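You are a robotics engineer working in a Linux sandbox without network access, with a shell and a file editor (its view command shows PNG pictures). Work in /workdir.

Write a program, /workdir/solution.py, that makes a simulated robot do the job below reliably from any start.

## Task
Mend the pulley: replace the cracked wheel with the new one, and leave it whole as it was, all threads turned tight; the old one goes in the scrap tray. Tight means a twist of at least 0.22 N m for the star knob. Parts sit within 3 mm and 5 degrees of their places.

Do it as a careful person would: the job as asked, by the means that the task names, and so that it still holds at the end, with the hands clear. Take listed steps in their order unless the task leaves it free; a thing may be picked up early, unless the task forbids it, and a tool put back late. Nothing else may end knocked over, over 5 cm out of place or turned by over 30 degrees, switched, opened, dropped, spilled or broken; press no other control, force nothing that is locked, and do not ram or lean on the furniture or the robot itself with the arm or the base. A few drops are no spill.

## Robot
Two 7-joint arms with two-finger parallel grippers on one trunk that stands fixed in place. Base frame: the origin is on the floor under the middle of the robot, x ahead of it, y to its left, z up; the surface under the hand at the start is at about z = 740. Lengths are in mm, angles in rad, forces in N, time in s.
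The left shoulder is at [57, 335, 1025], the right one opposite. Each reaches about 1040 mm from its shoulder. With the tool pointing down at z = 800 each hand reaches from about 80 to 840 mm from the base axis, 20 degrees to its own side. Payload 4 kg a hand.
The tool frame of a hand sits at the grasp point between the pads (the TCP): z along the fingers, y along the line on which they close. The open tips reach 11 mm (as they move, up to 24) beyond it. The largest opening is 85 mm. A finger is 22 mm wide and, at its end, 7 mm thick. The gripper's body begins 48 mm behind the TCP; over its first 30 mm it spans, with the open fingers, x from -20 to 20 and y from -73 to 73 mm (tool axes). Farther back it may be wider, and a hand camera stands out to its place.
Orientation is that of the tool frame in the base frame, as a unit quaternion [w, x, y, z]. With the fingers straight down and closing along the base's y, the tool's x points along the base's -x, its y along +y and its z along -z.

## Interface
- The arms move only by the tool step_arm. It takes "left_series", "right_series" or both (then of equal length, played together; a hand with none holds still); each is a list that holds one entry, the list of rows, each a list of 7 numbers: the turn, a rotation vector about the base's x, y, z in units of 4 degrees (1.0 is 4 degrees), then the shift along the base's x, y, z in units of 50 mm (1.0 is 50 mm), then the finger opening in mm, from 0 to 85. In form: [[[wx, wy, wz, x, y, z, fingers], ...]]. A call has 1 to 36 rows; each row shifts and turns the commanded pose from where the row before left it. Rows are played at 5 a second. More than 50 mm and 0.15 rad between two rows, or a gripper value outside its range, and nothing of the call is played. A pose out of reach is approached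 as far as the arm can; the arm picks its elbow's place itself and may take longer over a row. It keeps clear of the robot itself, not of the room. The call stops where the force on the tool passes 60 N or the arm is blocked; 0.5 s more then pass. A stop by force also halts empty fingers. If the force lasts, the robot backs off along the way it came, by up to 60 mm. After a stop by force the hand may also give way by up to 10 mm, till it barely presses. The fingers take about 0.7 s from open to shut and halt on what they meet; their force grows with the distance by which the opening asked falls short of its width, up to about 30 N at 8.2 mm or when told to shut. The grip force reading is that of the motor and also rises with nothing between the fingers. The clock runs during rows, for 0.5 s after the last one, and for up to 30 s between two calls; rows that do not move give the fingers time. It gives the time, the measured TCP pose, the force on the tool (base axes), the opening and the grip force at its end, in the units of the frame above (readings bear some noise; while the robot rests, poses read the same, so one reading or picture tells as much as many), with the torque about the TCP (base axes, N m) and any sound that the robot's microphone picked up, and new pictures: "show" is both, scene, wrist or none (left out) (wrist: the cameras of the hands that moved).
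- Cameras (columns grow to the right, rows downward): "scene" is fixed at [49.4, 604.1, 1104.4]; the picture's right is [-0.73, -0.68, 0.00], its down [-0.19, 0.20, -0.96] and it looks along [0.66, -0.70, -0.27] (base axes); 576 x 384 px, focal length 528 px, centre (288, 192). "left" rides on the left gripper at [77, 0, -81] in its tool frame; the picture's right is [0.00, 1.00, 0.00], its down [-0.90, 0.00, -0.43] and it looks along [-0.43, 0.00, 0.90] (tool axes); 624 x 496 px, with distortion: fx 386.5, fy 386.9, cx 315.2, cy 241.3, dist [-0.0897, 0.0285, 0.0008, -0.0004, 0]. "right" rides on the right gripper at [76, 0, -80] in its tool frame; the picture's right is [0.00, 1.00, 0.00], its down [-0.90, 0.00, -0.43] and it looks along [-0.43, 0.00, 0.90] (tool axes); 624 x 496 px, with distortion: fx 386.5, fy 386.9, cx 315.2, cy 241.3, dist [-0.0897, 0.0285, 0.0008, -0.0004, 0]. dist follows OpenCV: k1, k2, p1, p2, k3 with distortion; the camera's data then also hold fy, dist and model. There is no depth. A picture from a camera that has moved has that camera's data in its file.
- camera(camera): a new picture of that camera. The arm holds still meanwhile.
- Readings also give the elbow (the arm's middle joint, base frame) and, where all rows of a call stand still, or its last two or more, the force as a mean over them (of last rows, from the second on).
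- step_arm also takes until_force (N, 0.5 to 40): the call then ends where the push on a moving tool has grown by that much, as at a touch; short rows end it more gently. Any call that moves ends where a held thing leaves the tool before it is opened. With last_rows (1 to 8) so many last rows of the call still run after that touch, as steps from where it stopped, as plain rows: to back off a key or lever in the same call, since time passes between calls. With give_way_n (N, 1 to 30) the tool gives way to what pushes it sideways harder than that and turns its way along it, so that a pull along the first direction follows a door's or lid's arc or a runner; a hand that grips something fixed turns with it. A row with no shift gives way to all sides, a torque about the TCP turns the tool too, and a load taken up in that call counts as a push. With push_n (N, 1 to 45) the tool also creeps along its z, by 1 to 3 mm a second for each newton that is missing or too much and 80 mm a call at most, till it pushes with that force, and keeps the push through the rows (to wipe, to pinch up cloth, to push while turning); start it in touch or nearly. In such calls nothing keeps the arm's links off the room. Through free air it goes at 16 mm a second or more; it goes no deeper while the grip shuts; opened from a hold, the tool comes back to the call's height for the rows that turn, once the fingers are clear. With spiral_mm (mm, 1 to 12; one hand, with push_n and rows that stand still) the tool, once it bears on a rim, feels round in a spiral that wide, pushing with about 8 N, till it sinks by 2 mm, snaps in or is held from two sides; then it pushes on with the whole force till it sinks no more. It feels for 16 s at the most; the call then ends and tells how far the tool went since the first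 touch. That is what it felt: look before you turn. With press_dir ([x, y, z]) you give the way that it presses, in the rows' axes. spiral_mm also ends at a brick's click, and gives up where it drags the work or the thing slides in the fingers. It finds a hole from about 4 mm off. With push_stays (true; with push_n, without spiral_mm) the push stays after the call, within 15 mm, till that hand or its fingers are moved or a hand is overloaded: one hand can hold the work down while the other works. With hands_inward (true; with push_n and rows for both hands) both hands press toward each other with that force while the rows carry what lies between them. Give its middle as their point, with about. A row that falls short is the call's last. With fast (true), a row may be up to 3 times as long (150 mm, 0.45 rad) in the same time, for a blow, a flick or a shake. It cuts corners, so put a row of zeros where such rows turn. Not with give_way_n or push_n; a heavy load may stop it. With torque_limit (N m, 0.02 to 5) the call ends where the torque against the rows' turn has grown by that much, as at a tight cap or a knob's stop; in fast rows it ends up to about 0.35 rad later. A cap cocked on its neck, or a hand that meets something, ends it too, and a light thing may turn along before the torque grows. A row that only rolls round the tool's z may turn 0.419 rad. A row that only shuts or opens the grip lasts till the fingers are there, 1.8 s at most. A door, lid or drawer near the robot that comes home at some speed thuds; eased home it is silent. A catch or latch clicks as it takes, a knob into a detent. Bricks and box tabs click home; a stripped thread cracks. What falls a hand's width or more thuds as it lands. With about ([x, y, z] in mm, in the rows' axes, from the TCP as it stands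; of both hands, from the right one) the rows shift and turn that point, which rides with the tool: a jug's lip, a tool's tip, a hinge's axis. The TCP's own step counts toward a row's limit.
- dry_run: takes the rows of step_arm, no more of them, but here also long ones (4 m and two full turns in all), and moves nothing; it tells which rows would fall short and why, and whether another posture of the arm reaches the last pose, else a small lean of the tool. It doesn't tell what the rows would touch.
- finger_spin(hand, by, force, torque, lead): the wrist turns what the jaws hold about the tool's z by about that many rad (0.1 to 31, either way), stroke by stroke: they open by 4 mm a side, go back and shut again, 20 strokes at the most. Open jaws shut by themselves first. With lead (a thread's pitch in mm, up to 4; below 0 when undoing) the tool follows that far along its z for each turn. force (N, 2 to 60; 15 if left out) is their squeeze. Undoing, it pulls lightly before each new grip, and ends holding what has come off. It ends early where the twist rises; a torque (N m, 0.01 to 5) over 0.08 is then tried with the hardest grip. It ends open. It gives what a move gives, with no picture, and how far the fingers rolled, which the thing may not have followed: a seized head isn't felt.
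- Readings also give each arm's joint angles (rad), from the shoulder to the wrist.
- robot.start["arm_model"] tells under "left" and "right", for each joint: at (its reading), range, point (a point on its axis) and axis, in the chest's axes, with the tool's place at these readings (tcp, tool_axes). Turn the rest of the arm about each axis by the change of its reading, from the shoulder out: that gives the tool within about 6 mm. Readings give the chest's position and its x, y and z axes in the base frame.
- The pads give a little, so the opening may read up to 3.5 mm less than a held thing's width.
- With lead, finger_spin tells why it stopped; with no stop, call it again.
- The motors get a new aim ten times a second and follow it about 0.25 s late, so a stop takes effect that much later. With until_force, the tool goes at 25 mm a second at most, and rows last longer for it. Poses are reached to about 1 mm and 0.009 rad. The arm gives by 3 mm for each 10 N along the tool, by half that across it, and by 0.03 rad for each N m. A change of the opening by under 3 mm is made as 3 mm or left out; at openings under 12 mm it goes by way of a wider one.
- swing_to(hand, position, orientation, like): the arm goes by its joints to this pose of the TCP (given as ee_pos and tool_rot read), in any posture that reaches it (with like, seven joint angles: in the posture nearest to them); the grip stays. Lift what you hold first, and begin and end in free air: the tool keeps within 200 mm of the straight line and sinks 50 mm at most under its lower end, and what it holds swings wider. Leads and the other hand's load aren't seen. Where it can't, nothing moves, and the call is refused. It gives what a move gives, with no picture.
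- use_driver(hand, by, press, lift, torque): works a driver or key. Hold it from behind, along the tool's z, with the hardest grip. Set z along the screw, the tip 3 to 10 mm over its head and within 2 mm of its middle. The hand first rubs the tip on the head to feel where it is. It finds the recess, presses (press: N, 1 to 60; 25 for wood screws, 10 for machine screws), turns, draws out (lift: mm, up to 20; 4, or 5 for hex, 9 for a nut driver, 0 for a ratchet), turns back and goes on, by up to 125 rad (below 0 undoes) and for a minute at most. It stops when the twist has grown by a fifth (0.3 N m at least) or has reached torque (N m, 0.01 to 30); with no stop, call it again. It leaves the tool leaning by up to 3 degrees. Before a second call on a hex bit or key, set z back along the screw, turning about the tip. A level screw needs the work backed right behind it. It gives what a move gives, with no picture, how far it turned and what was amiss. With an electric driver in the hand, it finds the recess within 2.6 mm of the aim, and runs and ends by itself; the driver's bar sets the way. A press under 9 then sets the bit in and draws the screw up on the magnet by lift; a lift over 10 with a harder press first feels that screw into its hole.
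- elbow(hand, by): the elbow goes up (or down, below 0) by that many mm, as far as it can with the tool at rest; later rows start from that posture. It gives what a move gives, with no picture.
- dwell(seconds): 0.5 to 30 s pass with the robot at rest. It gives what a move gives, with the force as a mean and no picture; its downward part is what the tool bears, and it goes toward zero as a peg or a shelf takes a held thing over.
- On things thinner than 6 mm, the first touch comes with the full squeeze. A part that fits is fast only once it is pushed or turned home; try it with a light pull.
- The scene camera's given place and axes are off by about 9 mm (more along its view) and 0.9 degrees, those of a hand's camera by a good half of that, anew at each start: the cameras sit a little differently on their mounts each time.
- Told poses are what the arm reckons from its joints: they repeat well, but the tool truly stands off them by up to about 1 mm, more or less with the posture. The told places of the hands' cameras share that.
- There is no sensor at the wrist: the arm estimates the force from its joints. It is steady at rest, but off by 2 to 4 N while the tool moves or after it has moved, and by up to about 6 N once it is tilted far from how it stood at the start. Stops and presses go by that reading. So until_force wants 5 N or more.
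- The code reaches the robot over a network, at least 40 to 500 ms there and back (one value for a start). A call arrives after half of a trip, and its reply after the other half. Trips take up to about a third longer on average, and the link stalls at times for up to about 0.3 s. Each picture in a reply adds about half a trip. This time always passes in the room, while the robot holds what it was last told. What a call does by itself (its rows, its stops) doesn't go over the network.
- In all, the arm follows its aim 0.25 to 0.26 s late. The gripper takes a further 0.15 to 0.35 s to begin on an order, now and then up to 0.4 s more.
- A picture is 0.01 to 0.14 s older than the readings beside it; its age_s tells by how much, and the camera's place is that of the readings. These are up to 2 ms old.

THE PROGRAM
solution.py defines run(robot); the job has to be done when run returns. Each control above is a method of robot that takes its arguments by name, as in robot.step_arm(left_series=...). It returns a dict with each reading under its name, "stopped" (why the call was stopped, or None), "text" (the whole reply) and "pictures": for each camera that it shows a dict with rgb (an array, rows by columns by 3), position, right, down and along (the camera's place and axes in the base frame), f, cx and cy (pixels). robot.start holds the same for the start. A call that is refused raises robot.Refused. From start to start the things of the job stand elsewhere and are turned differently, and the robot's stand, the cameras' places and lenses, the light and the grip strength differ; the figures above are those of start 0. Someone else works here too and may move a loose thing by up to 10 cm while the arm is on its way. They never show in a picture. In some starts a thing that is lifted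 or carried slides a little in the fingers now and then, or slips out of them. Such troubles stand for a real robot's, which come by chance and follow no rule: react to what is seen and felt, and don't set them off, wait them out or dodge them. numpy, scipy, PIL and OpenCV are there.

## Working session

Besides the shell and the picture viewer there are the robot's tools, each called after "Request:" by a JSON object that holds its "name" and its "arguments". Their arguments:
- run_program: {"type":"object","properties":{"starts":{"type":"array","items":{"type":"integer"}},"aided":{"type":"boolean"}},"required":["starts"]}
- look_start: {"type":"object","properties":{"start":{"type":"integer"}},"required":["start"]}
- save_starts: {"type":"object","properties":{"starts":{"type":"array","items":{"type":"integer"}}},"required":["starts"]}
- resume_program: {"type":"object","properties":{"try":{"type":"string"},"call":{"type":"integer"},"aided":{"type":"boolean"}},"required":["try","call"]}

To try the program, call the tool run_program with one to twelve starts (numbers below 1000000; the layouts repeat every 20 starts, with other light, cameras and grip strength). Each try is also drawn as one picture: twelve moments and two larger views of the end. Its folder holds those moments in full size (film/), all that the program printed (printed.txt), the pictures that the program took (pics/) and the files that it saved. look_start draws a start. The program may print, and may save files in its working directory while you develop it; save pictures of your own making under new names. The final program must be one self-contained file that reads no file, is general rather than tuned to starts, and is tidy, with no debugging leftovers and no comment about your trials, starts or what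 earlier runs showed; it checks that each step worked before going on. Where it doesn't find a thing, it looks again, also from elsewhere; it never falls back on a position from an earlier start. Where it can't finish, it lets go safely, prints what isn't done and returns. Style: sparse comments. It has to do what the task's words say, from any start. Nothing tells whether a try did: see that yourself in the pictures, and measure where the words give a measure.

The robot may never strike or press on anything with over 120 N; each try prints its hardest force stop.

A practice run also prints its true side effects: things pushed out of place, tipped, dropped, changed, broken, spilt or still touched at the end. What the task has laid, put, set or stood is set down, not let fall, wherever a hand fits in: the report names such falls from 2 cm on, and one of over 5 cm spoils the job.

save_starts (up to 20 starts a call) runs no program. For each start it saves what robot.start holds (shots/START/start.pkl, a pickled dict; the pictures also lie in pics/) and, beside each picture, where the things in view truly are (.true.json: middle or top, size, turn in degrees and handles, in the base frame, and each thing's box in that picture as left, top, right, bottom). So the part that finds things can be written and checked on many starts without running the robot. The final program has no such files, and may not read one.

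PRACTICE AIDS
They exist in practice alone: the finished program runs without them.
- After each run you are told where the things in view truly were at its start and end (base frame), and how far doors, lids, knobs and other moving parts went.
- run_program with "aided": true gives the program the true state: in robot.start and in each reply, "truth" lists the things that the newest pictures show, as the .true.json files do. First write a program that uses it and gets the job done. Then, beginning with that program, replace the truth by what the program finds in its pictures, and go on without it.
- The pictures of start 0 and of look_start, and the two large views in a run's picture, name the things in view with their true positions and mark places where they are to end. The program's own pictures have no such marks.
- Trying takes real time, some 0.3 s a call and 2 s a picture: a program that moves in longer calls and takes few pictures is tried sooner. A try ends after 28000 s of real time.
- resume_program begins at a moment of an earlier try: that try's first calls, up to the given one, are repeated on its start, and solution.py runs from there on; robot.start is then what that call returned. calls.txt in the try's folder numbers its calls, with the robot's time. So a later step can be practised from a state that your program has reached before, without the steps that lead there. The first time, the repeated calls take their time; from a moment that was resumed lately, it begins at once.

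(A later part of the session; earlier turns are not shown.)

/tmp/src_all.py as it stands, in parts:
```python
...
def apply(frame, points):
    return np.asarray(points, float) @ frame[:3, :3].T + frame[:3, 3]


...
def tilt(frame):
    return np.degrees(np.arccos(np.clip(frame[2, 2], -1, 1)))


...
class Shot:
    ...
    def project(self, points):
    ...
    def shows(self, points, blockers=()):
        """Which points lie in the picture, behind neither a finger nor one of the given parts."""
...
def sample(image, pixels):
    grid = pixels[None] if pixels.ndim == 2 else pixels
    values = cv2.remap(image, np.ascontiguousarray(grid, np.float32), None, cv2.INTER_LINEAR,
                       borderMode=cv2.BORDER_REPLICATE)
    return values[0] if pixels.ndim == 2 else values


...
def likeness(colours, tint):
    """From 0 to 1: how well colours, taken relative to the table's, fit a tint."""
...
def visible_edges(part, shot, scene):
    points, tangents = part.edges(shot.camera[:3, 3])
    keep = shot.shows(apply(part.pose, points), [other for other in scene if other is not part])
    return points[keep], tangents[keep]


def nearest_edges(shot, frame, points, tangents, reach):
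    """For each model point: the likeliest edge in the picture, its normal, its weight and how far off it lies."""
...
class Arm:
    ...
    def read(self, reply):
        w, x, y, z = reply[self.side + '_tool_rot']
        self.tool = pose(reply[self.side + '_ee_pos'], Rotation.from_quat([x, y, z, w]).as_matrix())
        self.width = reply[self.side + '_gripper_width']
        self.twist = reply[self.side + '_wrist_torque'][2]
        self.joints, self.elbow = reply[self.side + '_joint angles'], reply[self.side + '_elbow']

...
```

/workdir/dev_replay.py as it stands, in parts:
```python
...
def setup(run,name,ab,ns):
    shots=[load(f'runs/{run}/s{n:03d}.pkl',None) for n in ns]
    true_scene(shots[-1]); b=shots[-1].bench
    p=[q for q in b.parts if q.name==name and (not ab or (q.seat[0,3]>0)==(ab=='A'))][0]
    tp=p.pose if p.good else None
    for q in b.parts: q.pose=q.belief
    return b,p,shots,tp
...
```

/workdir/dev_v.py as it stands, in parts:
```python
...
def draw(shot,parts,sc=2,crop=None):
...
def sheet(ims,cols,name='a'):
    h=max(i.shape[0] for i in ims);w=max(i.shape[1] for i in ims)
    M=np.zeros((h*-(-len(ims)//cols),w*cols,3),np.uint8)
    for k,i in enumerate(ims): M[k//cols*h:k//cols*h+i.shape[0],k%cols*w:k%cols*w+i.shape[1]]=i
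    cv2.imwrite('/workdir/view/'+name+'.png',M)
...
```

```bash
cd /workdir && grep -H " measure(<cracked" runs/011*/log.txt runs/014*/log.txt | awk '{print}' | python3 -c "
import sys,re
for l in sys.stdin:
    m=re.search(r'runs/(\S+)/log.txt:\s*(\d+).*?(\s+)measure\(<cracked wheelA>, \((.*?)\)\) = (\S+) (\[.*?\]).*err (.*)',l)
    if m and len(m[3])<=3 and float(m[5])<0.56: print(m[1],m[2],m[4],m[5],m[6],m[7])
"
```

```text
014_start20 348 #71,#72,#73,#74 0.18 [645.5 145.3 754.8 h-2.0 t0.0] [  1.5 178.3   6.6]
014_start20 348 #71,#72,#73,#74 0.11 [648.3 -23.5 771.4 h-0.3 t0.0] [ 4.3  9.5 23.1]
014_start20 348 #71,#72,#73,#74 0.09 [646.8 -21.3 788.5 h2.9 t0.0] [ 2.8 11.7 40.3]
014_start21 420 #90,#91,#92,#93 0.10 [707.7 -14.6 737.0 h-4.5 t0.0] [ 11.7 -27.6 -11.2]
014_start21 420 #90,#91,#92,#93 0.10 [724.9 8.7 738.3 h-2.0 t0.0] [ 28.9  -4.3 -10. ]
014_start21 420 #90,#91,#92,#93 0.10 [707.9 -14.4 737.9 h2.1 t0.0] [ 11.9 -27.4 -10.4]
014_start21 426 #94,#95 0.49 [696.0 13.3 748.0 h3.8 t0.0] [ 0.   0.3 -0.2]
014_start21 585 #144,#145 0.42 [695.4 13.5 747.7 h11.3 t0.0] [-0.6  0.5 -0.5]
014_start21 585 #144,#145 0.42 [695.4 13.5 747.7 h8.9 t0.0] [-0.6  0.5 -0.5]
014_start21 585 #144,#145 0.43 [695.4 13.5 747.7 h14.6 t0.0] [-0.6  0.5 -0.5]
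014_start21 585 #144,#145 0.43 [695.4 13.6 747.6 h5.0 t0.0] [-0.6  0.6 -0.6]
014_start21 585 #144,#145 0.09 [675.3 17.5 737.4 h0.0 t0.0] [-20.7   4.5 -10.8]
014_start21 585 #144,#145 0.08 [701.0 -2.4 738.6 h-0.8 t0.0] [  5.  -15.4  -9.7]
014_start21 585 #144,#145 0.28 [693.0 7.5 747.2 h155.9 t18.6] [-1.2 -0.8 -1.9]
014_start21 585 #144,#145 0.27 [696.1 6.1 748.6 h-172.6 t16.6] [-0.2 -2.4 -0.3]
014_start21 585 #144,#145 0.23 [694.2 24.4 746.3 h11.4 t18.3] [-1.   6.5 -2.7]
014_start21 585 #144,#145 0.25 [697.4 20.3 748.2 h-22.0 t13.7] [ 0.3  3.7 -0.5]
014_start21 585 #144,#145 0.25 [698.7 19.8 748.5 h-29.9 t14.1] [ 0.8  3.4 -0.3]
014_start21 585 #144,#145 0.10 [696.0 5.7 766.7 h162.3 t40.8] [ 3.2  2.4 14.6]
014_start21 585 #144,#145 0.13 [694.8 4.6 767.5 h150.3 t41.6] [ 4.   0.7 15.3]
014_start21 585 #144,#145 0.11 [691.8 11.1 765.1 h132.7 t40.1] [ 3.2  5.  13.2]
014_start21 585 #144,#145 0.13 [689.1 3.8 768.4 h-153.6 t39.3] [-11.   -0.1  16.6]
014_start21 585 #144,#145 0.12 [710.8 16.6 770.0 h-63.7 t40.4] [ 5.6 -1.  17.9]
014_start21 585 #144,#145 0.54 [695.4 13.8 769.3 h0.5 t176.9] [ -0.7  -0.1 -10.4]
014_start21 585 #144,#145 0.51 [695.5 14.0 769.8 h2.1 t175.8] [-0.6 -0.1 -9.9]
014_start21 585 #144,#145 0.11 [670.1 -4.8 777.6 h0.1 t177.0] [-26.7 -18.   -2.1]
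014_start21 585 #144,#145 0.09 [677.2 42.5 776.7 h-0.2 t178.5] [-19.2  29.6  -3. ]
014_start21 585 #144,#145 0.07 [717.2 42.6 772.6 h0.1 t177.6] [21.8 29.3 -7.1]
014_start21 585 #144,#145 0.23 [696.6 18.3 778.4 h-15.5 t160.7] [-0.6  0.2 -0.5]
014_start21 585 #144,#145 0.29 [694.6 10.0 767.4 h-159.3 t166.2] [ -0.6   0.6 -11.9]
014_start21 585 #144,#145 0.34 [693.7 10.6 767.0 h106.7 t170.7] [ -0.6  -0.5 -12.6]
014_start21 585 #144,#145 0.24 [695.8 18.7 775.7 h25.3 t162.7] [ 1.4  1.3 -3.4]
014_start21 585 #144,#145 0.19 [692.5 12.3 768.2 h29.4 t161.2] [ -1.2  -5.2 -10.7]
014_start21 605 #146,#147,#148,#149 0.12 [692.4 25.1 773.5 h0.5 t0.0] [-3.6 12.1 25.3]
014_start21 605 #146,#147,#148,#149 0.10 [708.4 -15.0 737.1 h-7.4 t0.0] [ 12.4 -28.  -11.2]
014_start21 611 #150,#151 0.51 [696.4 13.5 747.6 h13.9 t0.0] [ 0.4  0.5 -0.7]
014_start21 636 #158,#159 0.43 [695.8 13.7 747.6 h12.6 t0.0] [-0.2  0.7 -0.7]
014_start21 636 #158,#159 0.44 [695.7 13.6 747.7 h-1.8 t0.0] [-0.3  0.6 -0.5]
014_start21 636 #158,#159 0.44 [695.7 13.7 747.7 h-2.2 t0.0] [-0.3  0.7 -0.6]
014_start21 636 #158,#159 0.43 [695.8 13.7 747.6 h9.9 t0.0] [-0.2  0.7 -0.6]
014_start21 636 #158,#159 0.09 [687.9 31.9 738.4 h2.4 t0.0] [-8.1 18.9 -9.9]
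014_start21 636 #158,#159 0.08 [705.5 -14.8 739.9 h1.5 t0.0] [  9.5 -27.8  -8.3]
014_start21 636 #158,#159 0.28 [702.1 13.4 748.9 h-86.8 t14.4] [2.2 0.6 0.2]
014_start21 636 #158,#159 0.27 [702.3 12.4 750.2 h-97.2 t16.4] [1.9 0.2 1.3]
014_start21 636 #158,#159 0.25 [689.4 16.9 748.5 h65.2 t15.2] [-2.9  2.2 -0.3]
014_start21 636 #158,#159 0.26 [690.3 9.0 748.3 h128.1 t15.4] [-2.5 -1.2 -0.5]
014_start21 636 #158,#159 0.20 [701.3 14.3 755.6 h-82.1 t18.1] [0.4 0.7 6.6]
014_start21 636 #158,#159 0.16 [684.9 14.6 769.0 h137.9 t38.7] [-4.5  8.9 17.3]
014_start21 636 #158,#159 0.12 [698.3 -1.3 769.3 h-143.5 t38.3] [-3.4 -6.4 17.7]
014_start21 636 #158,#159 0.14 [687.1 13.4 769.8 h-171.4 t38.7] [-10.3  10.1  18.1]
014_start21 636 #158,#159 0.14 [687.3 13.5 769.2 h-168.0 t38.9] [-10.5  10.2  17.4]
014_start21 636 #158,#159 0.13 [690.8 -3.2 772.5 h-166.0 t36.9] [-7.3 -7.  21.1]
014_start21 636 #158,#159 0.09 [706.6 -17.9 776.4 h-0.2 t178.2] [ 11.1 -30.9  -3.3]
014_start21 636 #158,#159 0.11 [693.5 43.4 772.0 h0.1 t176.6] [-3.3 30.  -7.8]
014_start21 636 #158,#159 0.10 [694.6 43.1 769.0 h0.2 t177.9] [ -1.7  29.7 -10.7]
014_start21 650 #160,#161,#162,#163 0.13 [691.8 24.7 772.5 h0.8 t0.0] [-4.2 11.7 24.2]
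014_start21 650 #160,#161,#162,#163 0.10 [708.3 -15.2 736.9 h-0.7 t0.0] [ 12.3 -28.2 -11.3]
014_start21 689 #172,#173,#174,#175 0.12 [691.7 25.0 773.2 h0.3 t0.0] [-4.3 12.  24.9]
014_start21 689 #172,#173,#174,#175 0.10 [708.0 -15.0 736.8 h-5.8 t0.0] [ 12.  -28.  -11.4]
014_start21 695 #176,#177 0.47 [696.0 13.4 748.0 h13.7 t0.0] [ 0.   0.4 -0.2]
014_start21 695 #176,#177 0.48 [696.0 13.4 748.0 h15.1 t0.0] [ 0.   0.4 -0.2]
014_start21 695 #176,#177 0.48 [696.0 13.4 748.1 h2.7 t0.0] [ 0.   0.4 -0.2]
014_start21 695 #176,#177 0.48 [696.0 13.4 748.1 h2.6 t0.0] [ 0.   0.4 -0.2]
014_start21 695 #176,#177 0.09 [688.4 31.4 740.2 h-2.7 t0.0] [-7.6 18.4 -8. ]
014_start21 695 #176,#177 0.09 [681.7 -7.2 730.4 h3.7 t0.0] [-14.3 -20.2 -17.8]
014_start21 695 #176,#177 0.35 [690.3 12.4 747.3 h92.3 t13.5] [-2.1  0.3 -1.4]
014_start21 695 #176,#177 0.32 [690.7 8.1 747.7 h127.7 t17.8] [-1.9 -1.5 -1.3]
014_start21 695 #176,#177 0.37 [702.6 11.6 747.2 h-109.1 t12.9] [ 3.4 -0.1 -1.4]
014_start21 695 #176,#177 0.48 [696.0 13.5 747.9 h-79.4 t0.0] [ 0.   0.5 -0.4]
014_start21 695 #176,#177 0.29 [688.9 16.0 748.3 h71.6 t16.5] [-2.8  1.8 -0.6]
014_start21 695 #176,#177 0.14 [690.3 11.9 767.7 h-158.0 t39.0] [-9.4  8.2 15.9]
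014_start21 695 #176,#177 0.13 [688.5 11.0 769.0 h-172.8 t40.9] [-8.7  8.2 16.9]
014_start21 695 #176,#177 0.14 [706.6 6.2 767.2 h-105.4 t39.5] [ 0.9 -4.2 15.3]
014_start21 695 #176,#177 0.13 [688.6 6.1 764.0 h-112.9 t42.3] [-17.3  -3.1  11.7]
014_start21 695 #176,#177 0.12 [681.4 -0.3 767.9 h133.3 t40.3] [-7.3 -6.3 15.9]
014_start21 695 #176,#177 0.09 [706.5 -17.4 778.0 h-0.6 t176.6] [ 10.8 -31.3  -1.7]
014_start21 695 #176,#177 0.10 [716.7 41.2 773.2 h0.5 t176.7] [21.  29.  -6.5]
014_start21 695 #176,#177 0.11 [711.0 46.2 840.2 h-0.4 t179.0] [15.  33.4 60.5]
014_start21 795 #205,#206,#207,#208 0.09 [708.3 -14.8 736.6 h-2.4 t0.0] [ 12.3 -27.8 -11.6]
014_start21 795 #205,#206,#207,#208 0.11 [693.1 27.9 778.5 h-0.8 t0.0] [-2.9 14.9 30.3]
014_start21 801 #209,#210 0.48 [696.0 13.3 747.9 h6.2 t0.0] [-0.   0.3 -0.4]
014_start21 893 #238,#239 0.43 [695.5 13.3 747.8 h9.3 t0.0] [-0.5  0.3 -0.5]
014_start21 893 #238,#239 0.42 [695.5 13.2 747.8 h15.7 t0.0] [-0.5  0.2 -0.5]
014_start21 893 #238,#239 0.43 [695.5 13.3 747.8 h13.3 t0.0] [-0.5  0.3 -0.4]
014_start21 893 #238,#239 0.42 [695.5 13.2 747.8 h5.9 t0.0] [-0.5  0.2 -0.4]
014_start21 893 #238,#239 0.08 [704.7 -15.3 742.1 h-2.8 t0.0] [  8.7 -28.3  -6.2]
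014_start21 893 #238,#239 0.08 [705.3 -15.0 740.5 h-0.6 t0.0] [  9.3 -28.   -7.8]
014_start21 893 #238,#239 0.24 [694.8 23.2 746.1 h9.6 t16.4] [-0.6  5.8 -2.8]
014_start21 893 #238,#239 0.26 [697.1 5.8 748.9 h-168.8 t17.1] [ 0.3 -2.7 -0. ]
014_start21 893 #238,#239 0.28 [692.9 7.4 747.3 h153.5 t18.2] [-1.2 -1.  -1.8]
014_start21 893 #238,#239 0.22 [706.2 12.9 746.8 h-102.3 t20.8] [ 4.7  1.  -2.4]
014_start21 893 #238,#239 0.25 [698.4 19.0 748.6 h-28.3 t13.2] [ 0.7  2.8 -0. ]
014_start21 893 #238,#239 0.13 [710.1 15.7 768.7 h-63.9 t38.3] [ 5.3 -1.5 17.1]
014_start21 893 #238,#239 0.11 [692.3 11.2 764.5 h133.0 t40.2] [ 3.8  5.  12.6]
014_start21 893 #238,#239 0.13 [687.6 3.7 770.1 h-173.1 t41.7] [-9.6  1.1 17.9]
014_start21 893 #238,#239 0.13 [689.2 3.7 768.6 h-154.6 t40.0] [-11.   -0.1  16.7]
014_start21 893 #238,#239 0.14 [694.7 4.3 768.0 h150.3 t42.0] [ 4.   0.4 15.7]
014_start21 893 #238,#239 0.55 [695.6 13.6 769.2 h0.1 t176.9] [ -0.6  -0.3 -10.5]
014_start21 893 #238,#239 0.52 [695.6 13.8 769.6 h2.3 t176.1] [ -0.6  -0.3 -10.1]
014_start21 893 #238,#239 0.08 [669.7 29.1 771.9 h0.2 t177.3] [-25.6  16.3  -7.9]
014_start21 893 #238,#239 0.08 [718.0 41.3 773.9 h-0.1 t178.3] [22.5 28.3 -5.9]
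014_start21 893 #238,#239 0.08 [718.0 41.2 774.0 h-0.0 t178.2] [22.5 28.3 -5.7]
014_start21 893 #238,#239 0.31 [694.7 9.8 767.5 h-160.0 t167.2] [ -0.5   0.2 -11.8]
014_start21 893 #238,#239 0.37 [693.3 10.2 768.1 h119.2 t172.0] [ -1.1  -1.2 -11.5]
014_start21 893 #238,#239 0.33 [694.7 9.7 767.5 h-167.2 t166.4] [ -0.6   0.3 -11.8]
014_start21 893 #238,#239 0.25 [696.8 17.9 778.0 h-18.9 t161.0] [-0.5 -0.  -0.9]
014_start21 893 #238,#239 0.26 [696.3 18.4 775.4 h25.3 t163.0] [ 1.5  1.  -3.7]
014_start21 907 #240,#241,#242,#243 0.10 [708.3 -14.4 738.2 h-2.4 t0.0] [ 12.3 -27.4 -10.1]
014_start21 907 #240,#241,#242,#243 0.12 [691.5 24.5 773.3 h1.6 t0.0] [-4.5 11.5 25. ]
014_start21 913 #244,#245 0.49 [696.1 13.4 747.8 h12.9 t0.0] [ 0.1  0.4 -0.5]
014_start21 938 #252,#253 0.39 [695.3 13.3 747.9 h15.2 t0.0] [-0.7  0.3 -0.3]
014_start21 938 #252,#253 0.39 [695.4 13.3 747.9 h15.9 t0.0] [-0.6  0.3 -0.3]
014_start21 938 #252,#253 0.40 [695.3 13.3 747.9 h4.0 t0.0] [-0.7  0.3 -0.3]
014_start21 938 #252,#253 0.39 [695.3 13.3 748.1 h0.7 t0.0] [-0.7  0.3 -0.2]
014_start21 938 #252,#253 0.08 [675.6 16.7 738.6 h4.8 t0.0] [-20.4   3.7  -9.6]
014_start21 938 #252,#253 0.09 [683.3 77.9 778.5 h3.2 t0.0] [-12.7  64.9  30.3]
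014_start21 938 #252,#253 0.26 [696.1 23.9 745.7 h-0.0 t17.4] [ 0.1  6.3 -3.2]
014_start21 938 #252,#253 0.25 [702.3 16.8 746.6 h-68.0 t13.5] [ 2.9  2.5 -2.1]
014_start21 938 #252,#253 0.25 [695.0 5.7 748.9 h178.9 t17.0] [-0.8 -2.7  0. ]
014_start21 938 #252,#253 0.26 [699.5 19.0 749.0 h-42.0 t14.6] [1.  2.9 0.3]
014_start21 938 #252,#253 0.23 [690.1 9.4 747.9 h126.3 t16.6] [-2.5 -0.7 -1. ]
014_start21 938 #252,#253 0.12 [687.3 0.9 773.1 h-155.6 t39.7] [-12.8  -3.   21.2]
014_start21 938 #252,#253 0.14 [710.2 13.8 767.8 h-70.4 t38.7] [ 4.8 -2.  16.1]
014_start21 938 #252,#253 0.14 [687.5 4.4 768.5 h-161.3 t40.3] [-11.8   1.1  16.5]
014_start21 938 #252,#253 0.14 [710.1 12.4 770.9 h-72.8 t39.7] [ 4.5 -3.4 19. ]
014_start21 938 #252,#253 0.12 [693.8 5.9 766.7 h148.3 t40.8] [ 3.2  1.7 14.7]
014_start21 938 #252,#253 0.50 [695.9 13.7 769.1 h0.4 t176.7] [ -0.6  -0.1 -10.7]
014_start21 938 #252,#253 0.49 [695.8 13.9 769.4 h2.0 t175.9] [ -0.6  -0.1 -10.3]
014_start21 938 #252,#253 0.10 [728.6 53.7 825.3 h-0.3 t179.0] [32.4 40.9 45.5]
014_start21 938 #252,#253 0.17 [687.6 -39.7 774.5 h0.1 t173.7] [ -8.  -54.4  -5.1]
014_start21 938 #252,#253 0.08 [716.5 43.9 771.8 h0.2 t176.1] [21.3 30.2 -7.9]
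014_start21 938 #252,#253 0.28 [694.3 10.7 765.3 h176.8 t170.2] [ -0.7   0.2 -14.3]
014_start21 938 #252,#253 0.25 [695.4 8.7 770.1 h-160.1 t162.9] [-0.8  0.4 -8.9]
014_start21 938 #252,#253 0.38 [692.8 10.6 767.9 h90.2 t172.0] [ -1.4  -1.1 -11.7]
014_start21 938 #252,#253 0.26 [691.4 13.5 773.6 h70.1 t164.4] [-0.7 -1.1 -5.6]
014_start21 938 #252,#253 0.20 [695.9 10.4 768.9 h-81.5 t162.3] [ -4.8  -3.5 -10.1]
014_start21 952 #254,#255,#256,#257 0.11 [693.7 26.1 773.8 h2.0 t0.0] [-2.3 13.1 25.6]
014_start21 952 #254,#255,#256,#257 0.10 [708.2 -15.0 736.3 h-0.7 t0.0] [ 12.2 -28.  -12. ]
014_start21 1050 #287,#288 0.42 [695.1 13.4 747.7 h12.3 t0.0] [-0.9  0.4 -0.5]
014_start21 1050 #287,#288 0.42 [695.1 13.3 747.7 h12.3 t0.0] [-0.9  0.3 -0.5]
014_start21 1050 #287,#288 0.42 [695.1 13.4 747.6 h10.3 t0.0] [-0.9  0.4 -0.6]
014_start21 1050 #287,#288 0.43 [695.2 13.4 747.7 h15.2 t0.0] [-0.8  0.4 -0.5]
014_start21 1050 #287,#288 0.07 [705.8 -4.4 738.0 h0.5 t0.0] [  9.8 -17.4 -10.3]
014_start21 1050 #287,#288 0.07 [708.2 -16.8 739.9 h10.0 t0.0] [ 12.2 -29.8  -8.3]
014_start21 1050 #287,#288 0.25 [697.6 6.2 748.2 h-160.1 t17.0] [ 0.3 -2.4 -0.7]
014_start21 1050 #287,#288 0.25 [695.0 6.2 747.4 h173.2 t18.4] [-0.8 -1.8 -1.7]
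014_start21 1050 #287,#288 0.20 [705.8 18.0 746.8 h-76.8 t22.1] [ 4.   3.6 -2.6]
014_start21 1050 #287,#288 0.24 [690.9 7.0 748.5 h146.5 t17.4] [-2.6 -1.9 -0.5]
014_start21 1050 #287,#288 0.23 [697.2 21.2 748.9 h-15.4 t15.9] [0.1 4.  0.1]
014_start21 1050 #287,#288 0.13 [696.5 4.3 767.6 h150.6 t39.9] [ 5.5  0.1 15.7]
014_start21 1050 #287,#288 0.13 [689.3 3.3 770.3 h-168.8 t40.2] [-8.7  0.3 18.4]
014_start21 1050 #287,#288 0.13 [689.3 3.3 770.3 h-168.3 t40.3] [-8.7  0.3 18.3]
014_start21 1050 #287,#288 0.12 [691.2 5.1 767.6 h-163.2 t39.8] [-7.5  1.7 15.7]
014_start21 1050 #287,#288 0.11 [695.1 3.0 768.1 h-92.4 t42.0] [-11.5  -9.8  15.8]
014_start21 1050 #287,#288 0.46 [695.2 14.1 769.8 h1.3 t175.1] [-0.7 -0.3 -9.9]
014_start21 1050 #287,#288 0.46 [695.2 14.0 769.8 h2.2 t175.3] [-0.7 -0.3 -9.9]
014_start21 1050 #287,#288 0.18 [688.1 -40.1 772.0 h-0.0 t178.3] [ -7.5 -53.4  -7.7]
014_start21 1050 #287,#288 0.10 [678.5 43.4 776.7 h-0.3 t179.6] [-17.5  30.6  -3.1]
014_start21 1050 #287,#288 0.11 [733.5 47.0 827.5 h0.0 t177.3] [37.5 33.3 47.8]
014_start21 1050 #287,#288 0.28 [695.8 9.7 768.3 h-144.9 t163.0] [ -1.    1.2 -10.8]
014_start21 1050 #287,#288 0.24 [694.1 18.1 777.8 h18.9 t160.6] [-0.9 -0.  -1.1]
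014_start21 1050 #287,#288 0.34 [694.2 10.3 767.3 h121.7 t172.7] [ -1.1  -0.8 -12.3]
014_start21 1050 #287,#288 0.22 [696.1 18.6 778.2 h-10.8 t159.6] [-0.7  0.2 -0.6]
014_start21 1050 #287,#288 0.22 [695.4 13.9 771.3 h-46.7 t162.3] [-4.  -2.5 -7.7]
014_start22 349 #71,#72,#73,#74 0.14 [545.6 -63.0 769.6 h-0.3 t0.0] [-0.4 -7.  -5.6]
014_start22 349 #71,#72,#73,#74 0.12 [546.6 -52.0 778.8 h2.9 t0.0] [0.6 4.  3.6]
014_start22 349 #71,#72,#73,#74 0.12 [544.1 -45.0 748.1 h-2.1 t0.0] [ -1.9  11.  -27.2]
014_start22 349 #71,#72,#73,#74 0.12 [545.2 -68.3 779.5 h-0.1 t0.0] [ -0.8 -12.3   4.3]
014_start22 349 #71,#72,#73,#74 0.11 [544.1 -49.4 739.7 h1.8 t0.0] [ -1.9   6.6 -35.6]
014_start22 349 #71,#72,#73,#74 0.14 [545.0 -52.5 761.0 h19.8 t20.2] [  1.1  -1.6 -15.2]
014_start22 349 #71,#72,#73,#74 0.16 [545.0 -52.3 758.0 h14.5 t21.0] [  0.6  -1.8 -18.3]
014_start22 349 #71,#72,#73,#74 0.14 [541.6 -42.5 747.4 h156.0 t17.9] [ -2.   17.8 -28.6]
014_start22 349 #71,#72,#73,#74 0.15 [546.8 -54.4 784.3 h-2.5 t23.1] [-0.  -4.5  7.8]
014_start22 349 #71,#72,#73,#74 0.13 [550.6 -59.6 791.3 h-33.3 t19.4] [ 1.4 -7.7 15.2]
014_start22 349 #71,#72,#73,#74 0.23 [729.2 -134.6 764.9 h109.6 t41.4] [193.  -75.1 -14.3]
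014_start22 349 #71,#72,#73,#74 0.19 [735.2 -146.8 762.4 h107.1 t38.9] [198.7 -88.  -16.4]
014_start22 349 #71,#72,#73,#74 0.20 [545.6 -43.1 777.8 h4.9 t40.9] [ 0.4  2.6 -1.3]
014_start22 349 #71,#72,#73,#74 0.19 [546.0 -42.4 776.8 h2.2 t41.6] [ 0.2  3.2 -2.4]
014_start22 349 #71,#72,#73,#74 0.18 [543.3 -45.3 771.7 h11.8 t41.4] [-0.4  0.5 -7.5]
014_start22 349 #71,#72,#73,#74 0.16 [543.6 -41.1 767.8 h0.2 t174.5] [ -3.9  15.4 -38.9]
014_start22 349 #71,#72,#73,#74 0.16 [543.1 -41.8 772.1 h0.8 t177.7] [ -3.5  14.1 -34.7]
014_start22 349 #71,#72,#73,#74 0.16 [547.1 -52.4 799.5 h0.1 t178.0] [ 0.6  3.7 -7.3]
014_start22 349 #71,#72,#73,#74 0.14 [549.3 -64.8 823.3 h-0.1 t171.4] [  1.6 -10.5  16.8]
014_start22 349 #71,#72,#73,#74 0.12 [548.5 -63.4 810.5 h-0.0 t173.5] [ 2.4 -5.6  3.8]
< truncated lines 185-1484 >
...20,#121,#122 0.13 [513.7 -43.1 753.8 h-74.6 t18.7] [-184.2   62.7  -21.3]
014_start35 519 #119,#120,#121,#122 0.16 [693.4 -93.9 776.2 h1.9 t40.4] [ 0.6  2.9 -1.8]
014_start35 519 #119,#120,#121,#122 0.16 [692.5 -93.8 771.6 h5.2 t42.5] [ 0.5  2.7 -6.8]
014_start35 519 #119,#120,#121,#122 0.17 [695.8 -94.0 776.0 h-14.2 t42.0] [ 0.2  2.8 -2.3]
014_start35 519 #119,#120,#121,#122 0.17 [695.3 -92.7 772.9 h-5.9 t42.0] [ 1.1  3.8 -5.4]
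014_start35 519 #119,#120,#121,#122 0.15 [901.2 -202.7 770.6 h-148.8 t46.7] [202.1 -86.   -8.6]
014_start35 519 #119,#120,#121,#122 0.13 [695.4 -118.3 826.5 h-0.6 t176.1] [  1.4 -11.6  20.8]
014_start35 519 #119,#120,#121,#122 0.14 [694.7 -106.1 802.9 h0.5 t176.6] [ 0.8  0.8 -2.9]
014_start35 519 #119,#120,#121,#122 0.11 [695.5 -112.4 810.2 h-0.2 t174.6] [ 1.2 -4.7  4.6]
014_start35 519 #119,#120,#121,#122 0.16 [690.8 -93.5 766.3 h0.5 t174.5] [ -2.5  15.  -39.4]
014_start35 519 #119,#120,#121,#122 0.11 [697.4 -117.7 829.3 h0.3 t172.8] [  2.9 -12.   23.6]
014_start35 519 #119,#120,#121,#122 0.18 [693.6 -86.9 769.2 h-18.9 t166.7] [ -0.2  16.6 -36.1]
014_start35 519 #119,#120,#121,#122 0.14 [689.7 -90.7 772.1 h93.5 t164.7] [  0.8  16.8 -33.1]
014_start35 519 #119,#120,#121,#122 0.19 [693.7 -86.9 769.7 h-18.2 t166.9] [  0.1  16.5 -35.6]
014_start35 519 #119,#120,#121,#122 0.15 [692.6 -96.0 772.8 h-159.4 t160.3] [ -2.2  16.  -32. ]
014_start35 519 #119,#120,#121,#122 0.14 [692.6 -96.0 772.9 h-159.3 t160.3] [ -2.1  16.  -32. ]
014_start35 529 #123,#124,#125 0.14 [678.4 -118.8 795.8 h1.6 t0.0] [-14.6 -11.8  21.6]
014_start35 529 #123,#124,#125 0.14 [676.0 -117.0 799.2 h-0.4 t0.0] [-17.  -10.   24.9]
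014_start35 529 #123,#124,#125 0.12 [673.2 -148.9 739.7 h1.7 t0.0] [-19.8 -41.9 -34.6]
014_start35 529 #123,#124,#125 0.12 [673.4 -149.3 739.1 h1.1 t0.0] [-19.6 -42.3 -35.2]
014_start35 529 #123,#124,#125 0.09 [709.3 -153.6 740.8 h0.3 t0.0] [ 16.3 -46.6 -33.5]
014_start35 529 #123,#124,#125 0.17 [689.3 -115.4 794.8 h-69.2 t19.1] [ -8.5 -10.4  19.7]
014_start35 529 #123,#124,#125 0.16 [689.7 -114.6 795.7 h-65.5 t20.2] [-8.3 -9.8 20.5]
014_start35 529 #123,#124,#125 0.16 [666.8 -110.6 811.0 h-6.4 t21.2] [-27.2  -9.2  35.7]
014_start35 529 #123,#124,#125 0.17 [682.5 -111.4 810.6 h-24.3 t23.1] [-13.6  -9.7  35.1]
014_start35 529 #123,#124,#125 0.14 [706.3 -138.8 764.6 h-119.3 t20.2] [  8.3 -29.6 -10.7]
014_start35 529 #123,#124,#125 0.20 [673.8 -87.3 841.7 h-17.2 t44.9] [-22.9   9.2  62.9]
014_start35 529 #123,#124,#125 0.18 [687.8 -109.1 821.6 h-13.4 t38.4] [ -7.5 -11.7  43.9]
014_start35 529 #123,#124,#125 0.21 [683.8 -93.0 838.5 h-15.2 t41.8] [-12.1   3.9  60.3]
014_start35 529 #123,#124,#125 0.23 [694.3 -97.8 776.1 h-15.0 t39.5] [-1.4 -0.4 -1.8]
014_start35 529 #123,#124,#125 0.19 [667.6 -87.9 840.2 h-14.5 t42.9] [-28.3   8.8  61.8]
014_start35 529 #123,#124,#125 0.16 [678.5 -116.8 820.8 h0.1 t177.9] [-14.   -9.8  15. ]
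014_start35 529 #123,#124,#125 0.16 [689.2 -116.3 821.5 h0.0 t175.6] [-2.6 -9.  15.8]
014_start35 529 #123,#124,#125 0.14 [691.6 -120.0 811.8 h0.3 t176.5] [ -1.4 -12.1   6.1]
014_start35 529 #123,#124,#125 0.14 [680.5 -107.7 847.1 h0.1 t179.5] [-12.4  -0.6  41.3]
014_start35 529 #123,#124,#125 0.13 [661.8 -105.2 833.3 h0.5 t177.7] [-31.7   2.1  27.6]
014_start35 529 #123,#124,#125 0.21 [683.3 -118.2 829.0 h171.6 t157.7] [-8.5 -5.4 24.4]
014_start35 529 #123,#124,#125 0.16 [372.8 -140.5 774.5 h-153.9 t159.7] [-322.4  -28.5  -30.3]
014_start35 529 #123,#124,#125 0.19 [678.2 -119.4 825.9 h166.9 t158.3] [-12.8  -7.   21.3]
014_start35 529 #123,#124,#125 0.21 [707.1 -153.2 772.2 h172.3 t158.8] [ 15.  -40.6 -32.5]
014_start35 529 #123,#124,#125 0.15 [700.1 -133.5 780.1 h13.6 t156.3] [  8.8 -32.6 -24.3]
014_start35 538 #126,#127,#128 0.12 [936.5 94.7 737.9 h0.8 t0.0] [243.5 201.7 -36.3]
014_start35 538 #126,#127,#128 0.14 [974.5 73.6 730.9 h0.2 t0.0] [281.5 180.6 -43.4]
014_start35 538 #126,#127,#128 0.12 [710.9 -43.6 802.8 h-2.0 t0.0] [17.9 63.4 28.5]
014_start35 538 #126,#127,#128 0.13 [702.5 -22.5 815.2 h-0.1 t0.0] [ 9.5 84.5 40.9]
014_start35 538 #126,#127,#128 0.13 [702.0 -25.0 813.8 h-1.3 t0.0] [ 9.  82.  39.5]
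014_start35 538 #126,#127,#128 0.17 [946.7 18.2 749.5 h-126.7 t22.8] [248.4 128.2 -26. ]
014_start35 538 #126,#127,#128 0.17 [946.9 18.4 748.9 h-112.1 t22.7] [248.5 128.1 -26.6]
014_start35 538 #126,#127,#128 0.16 [947.3 19.4 748.6 h-90.0 t21.8] [248.9 128.7 -26.8]
014_start35 538 #126,#127,#128 0.17 [709.2 -58.6 832.6 h30.3 t20.6] [19.1 43.7 57.3]
014_start35 538 #126,#127,#128 0.15 [704.2 -72.4 819.4 h42.6 t19.2] [14.6 30.7 44.3]
014_start35 538 #126,#127,#128 0.25 [718.4 -51.2 836.2 h-2.9 t40.7] [25.  45.5 58.1]
014_start35 538 #126,#127,#128 0.23 [712.1 -55.1 823.3 h10.4 t38.1] [20.7 42.3 45.7]
014_start35 538 #126,#127,#128 0.18 [944.9 15.5 762.8 h-129.2 t40.6] [244.  129.  -15.3]
014_start35 538 #126,#127,#128 0.18 [935.1 79.0 768.6 h-140.5 t42.8] [235.9 194.7  -9.9]
014_start35 538 #126,#127,#128 0.24 [713.6 -55.7 830.9 h-0.8 t40.4] [20.3 41.1 52.9]
014_start35 538 #126,#127,#128 0.16 [701.9 -39.5 837.7 h0.9 t175.4] [ 7.8 68.  32. ]
014_start35 538 #126,#127,#128 0.14 [703.3 -13.8 838.2 h0.5 t175.5] [10.1 94.4 32.5]
014_start35 538 #126,#127,#128 0.15 [703.5 -32.3 846.0 h0.3 t177.2] [10.1 75.4 40.3]
014_start35 538 #126,#127,#128 0.14 [496.1 50.3 772.3 h-0.1 t175.5] [-197.6  156.3  -33.4]
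014_start35 538 #126,#127,#128 0.16 [700.2 -48.9 827.0 h0.0 t172.6] [ 5.1 58.3 21.3]
014_start35 538 #126,#127,#128 0.14 [703.7 -21.8 844.2 h-173.3 t159.8] [10.3 90.7 39.4]
014_start35 538 #126,#127,#128 0.17 [669.8 3.4 848.4 h93.8 t161.5] [-18.2 110.6  43.4]
014_start35 538 #126,#127,#128 0.17 [494.3 47.8 775.8 h175.4 t164.3] [-198.5  159.1  -29.4]
014_start35 538 #126,#127,#128 0.17 [502.2 52.2 775.4 h93.5 t159.0] [-185.2  159.2  -29.3]
014_start35 538 #126,#127,#128 0.15 [703.2 -32.3 831.7 h-170.5 t158.7] [ 8.9 80.2 27. ]
014_start35 547 #129,#130,#131 0.11 [941.3 88.7 733.0 h0.0 t0.0] [248.3 195.7 -41.2]
014_start35 547 #129,#130,#131 0.19 [693.8 -100.9 800.6 h63.5 t158.6] [ 5.9  3.6 -4. ]
014_start35 547 #129,#130,#131 0.08 [945.4 134.4 739.3 h-0.4 t0.0] [252.4 241.4 -34.9]
014_start35 547 #129,#130,#131 0.05 [698.7 -63.7 744.2 h-87.4 t0.0] [  5.7  43.3 -30.1]
014_start35 547 #129,#130,#131 0.05 [698.7 -63.7 744.2 h-87.4 t0.0] [  5.7  43.3 -30.1]
014_start35 547 #129,#130,#131 0.11 [907.4 122.2 752.1 h62.1 t21.2] [219.9 227.8 -23.2]
014_start35 547 #129,#130,#131 0.12 [943.3 94.4 756.1 h-122.1 t25.4] [245.  205.6 -19.6]
014_start35 547 #129,#130,#131 0.13 [555.3 561.0 757.3 h126.8 t23.4] [-132.7  671.8  -18.3]
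014_start35 547 #129,#130,#131 0.12 [537.5 568.6 757.2 h-128.5 t21.7] [-160.1  679.2  -18.2]
014_start35 547 #129,#130,#131 0.11 [945.7 105.3 755.1 h-84.1 t24.9] [246.1 211.7 -20.6]
014_start35 547 #129,#130,#131 0.13 [508.0 147.9 770.2 h-102.4 t37.9] [-194.4  257.    -7.3]
014_start35 547 #129,#130,#131 0.13 [937.9 113.6 769.8 h-95.3 t41.2] [234.6 221.3  -8.3]
014_start35 547 #129,#130,#131 0.14 [511.6 135.8 771.4 h-78.0 t39.0] [-191.1  240.8   -6.4]
014_start35 547 #129,#130,#131 0.12 [937.8 111.1 770.1 h-104.1 t42.4] [234.3 219.8  -8.3]
014_start35 547 #129,#130,#131 0.15 [510.1 112.3 769.7 h-77.3 t38.4] [-192.5  217.4   -8. ]
014_start35 547 #129,#130,#131 0.13 [610.5 114.3 771.7 h0.2 t178.1] [-82.7 220.8 -34.1]
014_start35 547 #129,#130,#131 0.13 [610.6 116.1 775.5 h0.2 t176.6] [-82.4 222.2 -30.2]
014_start35 547 #129,#130,#131 0.09 [556.2 564.7 771.3 h0.3 t177.2] [-136.9  671.   -34.4]
014_start35 547 #129,#130,#131 0.11 [754.7 189.6 784.1 h0.3 t172.9] [ 62.4 298.5 -21.6]
014_start35 547 #129,#130,#131 0.05 [673.1 415.4 771.6 h0.0 t178.8] [-20.1 522.7 -34.2]
014_start35 547 #129,#130,#131 0.19 [936.6 106.8 779.1 h126.3 t157.5] [249.1 216.4 -25.4]
014_start35 547 #129,#130,#131 0.15 [937.1 106.2 776.7 h163.8 t160.9] [246.7 217.6 -28.2]
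014_start35 547 #129,#130,#131 0.12 [504.0 129.5 774.1 h76.3 t161.2] [-184.2  235.   -30.8]
014_start35 547 #129,#130,#131 0.12 [608.9 112.4 778.5 h145.0 t162.4] [-81.3 223.2 -26.5]
014_start35 547 #129,#130,#131 0.12 [608.6 111.5 777.2 h144.0 t161.8] [-81.3 222.4 -27.8]
014_start35 556 #132,#133,#134 0.09 [558.5 152.4 735.7 h-2.3 t0.0] [-134.5  259.4  -38.5]
014_start35 556 #132,#133,#134 0.08 [558.7 153.4 736.7 h-2.0 t0.0] [-134.3  260.4  -37.6]
014_start35 556 #132,#133,#134 0.05 [792.0 541.5 739.8 h-0.1 t0.0] [ 99.  648.5 -34.4]
014_start35 556 #132,#133,#134 0.08 [618.6 174.2 737.9 h1.4 t0.0] [-74.4 281.2 -36.3]
014_start35 556 #132,#133,#134 0.12 [751.2 180.7 747.3 h-1.6 t0.0] [ 58.2 287.7 -26.9]
014_start35 556 #132,#133,#134 0.12 [534.5 563.8 758.5 h-169.9 t27.3] [-158.   678.   -17.5]
014_start35 556 #132,#133,#134 0.12 [544.9 563.1 756.6 h167.3 t18.7] [-148.   675.2  -18.5]
014_start35 556 #132,#133,#134 0.05 [543.8 551.4 755.6 h22.1 t0.0] [-149.2  658.4  -18.7]
014_start35 556 #132,#133,#134 0.08 [550.6 561.1 751.9 h-36.6 t14.4] [-144.9  665.   -22.8]
014_start35 556 #132,#133,#134 0.09 [734.6 180.7 755.1 h-109.7 t22.2] [ 35.8 289.2 -20.3]
014_start35 556 #132,#133,#134 0.17 [826.4 537.9 764.3 h73.4 t41.8] [143.3 641.6 -14. ]
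014_start35 556 #132,#133,#134 0.19 [823.4 531.1 766.2 h69.7 t39.5] [139.8 634.6 -11.6]
014_start35 556 #132,#133,#134 0.19 [825.0 532.3 764.3 h69.7 t39.6] [141.4 635.7 -13.5]
014_start35 556 #132,#133,#134 0.19 [824.1 531.7 765.4 h69.7 t39.8] [140.6 635.2 -12.5]
014_start35 556 #132,#133,#134 0.15 [822.1 526.4 769.0 h108.5 t36.5] [138.1 636.2  -8.4]
014_start35 556 #132,#133,#134 0.10 [661.0 476.9 775.8 h0.1 t179.3] [-31.9 583.7 -30. ]
014_start35 556 #132,#133,#134 0.18 [754.4 114.4 801.2 h0.2 t174.5] [ 62.5 220.3  -4.5]
014_start35 556 #132,#133,#134 0.08 [557.7 476.4 770.7 h0.1 t174.7] [-136.7  583.5  -35. ]
014_start35 556 #132,#133,#134 0.10 [664.0 519.9 771.1 h0.0 t171.0] [-26.6 627.1 -34.5]
014_start35 556 #132,#133,#134 0.07 [557.5 420.0 771.3 h0.0 t176.1] [-136.6  527.1  -34.4]
014_start35 556 #132,#133,#134 0.11 [550.5 562.7 773.2 h-161.1 t157.8] [-145.   675.1  -31.4]
014_start35 556 #132,#133,#134 0.18 [664.5 88.8 814.1 h-162.8 t165.8] [-29.6 199.5   8.8]
014_start35 556 #132,#133,#134 0.12 [662.8 515.3 776.2 h171.2 t155.4] [-27.4 628.2 -28.2]
014_start35 556 #132,#133,#134 0.13 [662.0 94.0 809.3 h71.4 t168.9] [-28.  200.2   3.9]
014_start35 556 #132,#133,#134 0.07 [809.3 117.7 774.7 h72.5 t160.1] [121.4 222.9 -30.1]
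014_start35 566 #135,#136,#137 0.20 [690.7 -94.9 795.4 h42.0 t154.1] [ 1.9  6.6 -8.8]
014_start35 566 #135,#136,#137 0.17 [686.6 -115.3 781.9 h-3.0 t0.0] [-6.4 -8.3  7.7]
014_start35 566 #135,#136,#137 0.17 [693.9 -116.8 764.1 h-1.2 t0.0] [  0.9  -9.8 -10.1]
014_start35 566 #135,#136,#137 0.13 [693.3 -101.7 795.4 h4.3 t0.0] [ 0.3  5.3 21.1]
014_start35 566 #135,#136,#137 0.14 [697.9 -116.8 741.8 h2.8 t0.0] [  4.9  -9.8 -32.4]
014_start35 566 #135,#136,#137 0.21 [695.4 -102.0 777.6 h-20.3 t22.9] [-0.3 -0.5  2.1]
014_start35 566 #135,#136,#137 0.22 [695.8 -102.3 777.5 h-33.3 t22.4] [-0.5 -0.3  2.1]
014_start35 566 #135,#136,#137 0.18 [699.9 -90.5 751.7 h-130.4 t18.6] [  3.   19.7 -23.4]
014_start35 566 #135,#136,#137 0.16 [703.6 -103.5 758.8 h-47.6 t24.1] [  6.1  -1.1 -16.8]
014_start35 566 #135,#136,#137 0.17 [693.1 -99.5 762.0 h11.5 t15.2] [  0.9   3.5 -12.8]
014_start35 566 #135,#136,#137 0.24 [695.5 -91.5 778.1 h-15.4 t44.2] [-0.4  5.  -0.6]
014_start35 566 #135,#136,#137 0.22 [694.2 -94.5 775.1 h2.7 t41.4] [ 1.8  2.1 -3.1]
014_start35 566 #135,#136,#137 0.24 [695.5 -91.3 777.5 h-14.6 t44.4] [-0.4  5.1 -1.2]
014_start35 566 #135,#136,#137 0.26 [694.0 -92.9 767.4 h5.9 t46.1] [  2.3   2.8 -11.7]
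014_start35 566 #135,#136,#137 0.20 [697.7 -92.5 773.0 h-10.5 t44.3] [ 1.8  3.8 -5.7]
014_start35 566 #135,#136,#137 0.17 [693.4 -109.6 806.8 h0.5 t172.9] [-1.  -1.2  1.2]
014_start35 566 #135,#136,#137 0.19 [693.6 -106.4 801.9 h0.0 t175.9] [ 0.5  1.7 -3.8]
014_start35 566 #135,#136,#137 0.20 [693.6 -104.8 783.1 h0.2 t179.5] [  0.6   2.3 -22.6]
014_start35 566 #135,#136,#137 0.23 [698.7 -89.9 766.0 h0.7 t174.3] [  7.2  16.8 -39.7]
014_start35 566 #135,#136,#137 0.15 [669.3 -101.2 847.3 h-0.1 t179.1] [-23.8   6.   41.5]
014_start35 566 #135,#136,#137 0.27 [690.5 -110.2 800.2 h154.2 t156.8] [ 0.6  2.1 -4.3]
014_start35 566 #135,#136,#137 0.24 [687.5 -113.5 809.3 h132.8 t157.4] [-1.1 -2.4  4.7]
014_start35 566 #135,#136,#137 0.26 [690.5 -110.4 800.2 h166.4 t158.1] [ 0.   1.9 -4.4]
014_start35 566 #135,#136,#137 0.28 [690.6 -110.1 799.3 h146.8 t155.4] [ 1.1  2.5 -5. ]
014_start35 566 #135,#136,#137 0.28 [694.9 -86.2 771.7 h53.9 t161.6] [  5.7  17.6 -33.3]
014_start35 575 #138,#139,#140 0.23 [692.4 -93.0 767.5 h2.1 t0.0] [-0.6 14.  -6.7]
014_start35 575 #138,#139,#140 0.27 [690.5 -93.9 786.6 h101.9 t165.4] [  1.2  14.4 -18.7]
014_start35 575 #138,#139,#140 0.24 [689.4 -91.6 741.4 h-0.5 t0.0] [ -3.6  15.4 -32.9]
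014_start35 575 #138,#139,#140 0.23 [689.4 -91.6 741.1 h-0.5 t0.0] [ -3.6  15.4 -33.1]
014_start35 575 #138,#139,#140 0.21 [691.9 -117.1 764.2 h-0.9 t0.0] [ -1.1 -10.1 -10. ]
014_start35 575 #138,#139,#140 0.27 [692.8 -90.5 763.5 h64.5 t22.6] [  5.3  14.1 -12. ]
014_start35 575 #138,#139,#140 0.24 [690.8 -97.0 766.6 h0.7 t23.9] [-0.4  3.8 -9. ]
014_start35 575 #138,#139,#140 0.25 [689.4 -92.1 764.2 h-81.6 t0.0] [ -3.6  14.9 -10. ]
014_start35 575 #138,#139,#140 0.22 [693.5 -88.7 759.8 h-49.7 t22.2] [ -4.2  14.6 -15.6]
014_start35 575 #138,#139,#140 0.18 [692.6 -95.5 759.3 h-140.9 t21.6] [ -4.  16. -16.]
014_start35 575 #138,#139,#140 0.32 [693.2 -93.7 778.6 h-1.5 t44.3] [-0.4  2.4 -0.1]
014_start35 575 #138,#139,#140 0.30 [692.7 -90.9 776.6 h-0.2 t45.8] [-0.4  4.9 -2.4]
014_start35 575 #138,#139,#140 0.54 [693.5 -93.6 778.7 h-4.8 t55.6] [-0.5  0.5 -2.4]
014_start35 575 #138,#139,#140 0.48 [693.9 -94.4 777.4 h-6.5 t52.5] [-0.3  0.2 -3. ]
014_start35 575 #138,#139,#140 0.48 [693.8 -94.2 777.8 h-7.2 t53.2] [-0.3  0.2 -2.8]
014_start35 575 #138,#139,#140 0.38 [692.2 -104.6 798.8 h0.5 t175.6] [-0.5  3.6 -6.9]
014_start35 575 #138,#139,#140 0.37 [692.5 -103.9 797.5 h-0.6 t174.7] [-0.4  4.6 -8.2]
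014_start35 575 #138,#139,#140 0.35 [689.9 -92.1 766.0 h0.4 t175.1] [ -4.2  15.8 -39.7]
014_start35 575 #138,#139,#140 0.32 [690.2 -89.4 776.9 h-0.1 t178.5] [ -2.3  17.6 -28.8]
014_start35 575 #138,#139,#140 0.34 [692.4 -106.8 803.5 h2.0 t178.8] [-0.5  0.5 -2.3]
014_start35 575 #138,#139,#140 0.40 [690.9 -87.4 767.5 h-50.7 t155.9] [ -7.   15.4 -36.9]
014_start35 575 #138,#139,#140 0.40 [693.2 -106.8 795.6 h-157.7 t161.1] [-1.3  5.1 -9.3]
014_start35 575 #138,#139,#140 0.39 [693.1 -106.7 795.5 h-168.4 t160.9] [-1.2  5.2 -9.4]
014_start35 575 #138,#139,#140 0.39 [693.3 -107.9 797.3 h-162.1 t160.5] [-1.3  4.1 -7.6]
014_start35 575 #138,#139,#140 0.34 [691.7 -104.3 798.2 h140.7 t169.3] [ 0.3  5.2 -7.3]
014_start36 382 #79,#80,#81,#82 0.23 [544.4 -16.7 768.9 h24.6 t0.0] [-0.6  1.3 20.7]
014_start36 411 #87,#88,#89,#90 0.24 [544.0 -16.8 769.8 h15.1 t0.0] [-1.   1.2 21.5]
014_start37 419 #90,#91,#92,#93 0.27 [696.2 -18.3 759.0 h11.1 t0.0] [ 1.2 -0.3 10.8]
```

```bash
cd /workdir && cat > /tmp/v.py <<'EOF'
exec(open('dev_replay.py').read().split("if __name__")[0])
b,p,shots,tp=setup('014_start21','cracked wheel','A',[238,239])
print(p.at,tilt(p.pose))
for s in shots:
    pts,tg=visible_edges(p,s,b.scene); f,_,w,m=nearest_edges(s,p.pose,pts,tg,3)
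    core=apply(p.pose,p.core); core=core[s.shows(core,[o for o in b.scene if o is not p])]
    print(len(pts),np.mean(w*np.exp(-(m/1.3)**2)),np.mean(likeness(sample(s.colour,s.project(core)),p.tint)))
sheet([draw(s,[p],1) for s in shots],2)
EOF
python3 /tmp/v.py
```

```text
[695.99  13.31 747.87] 0.0
163 0.28729477148265775 0.9872554461846407
193 0.3671657037331616 0.9832126998239094
```

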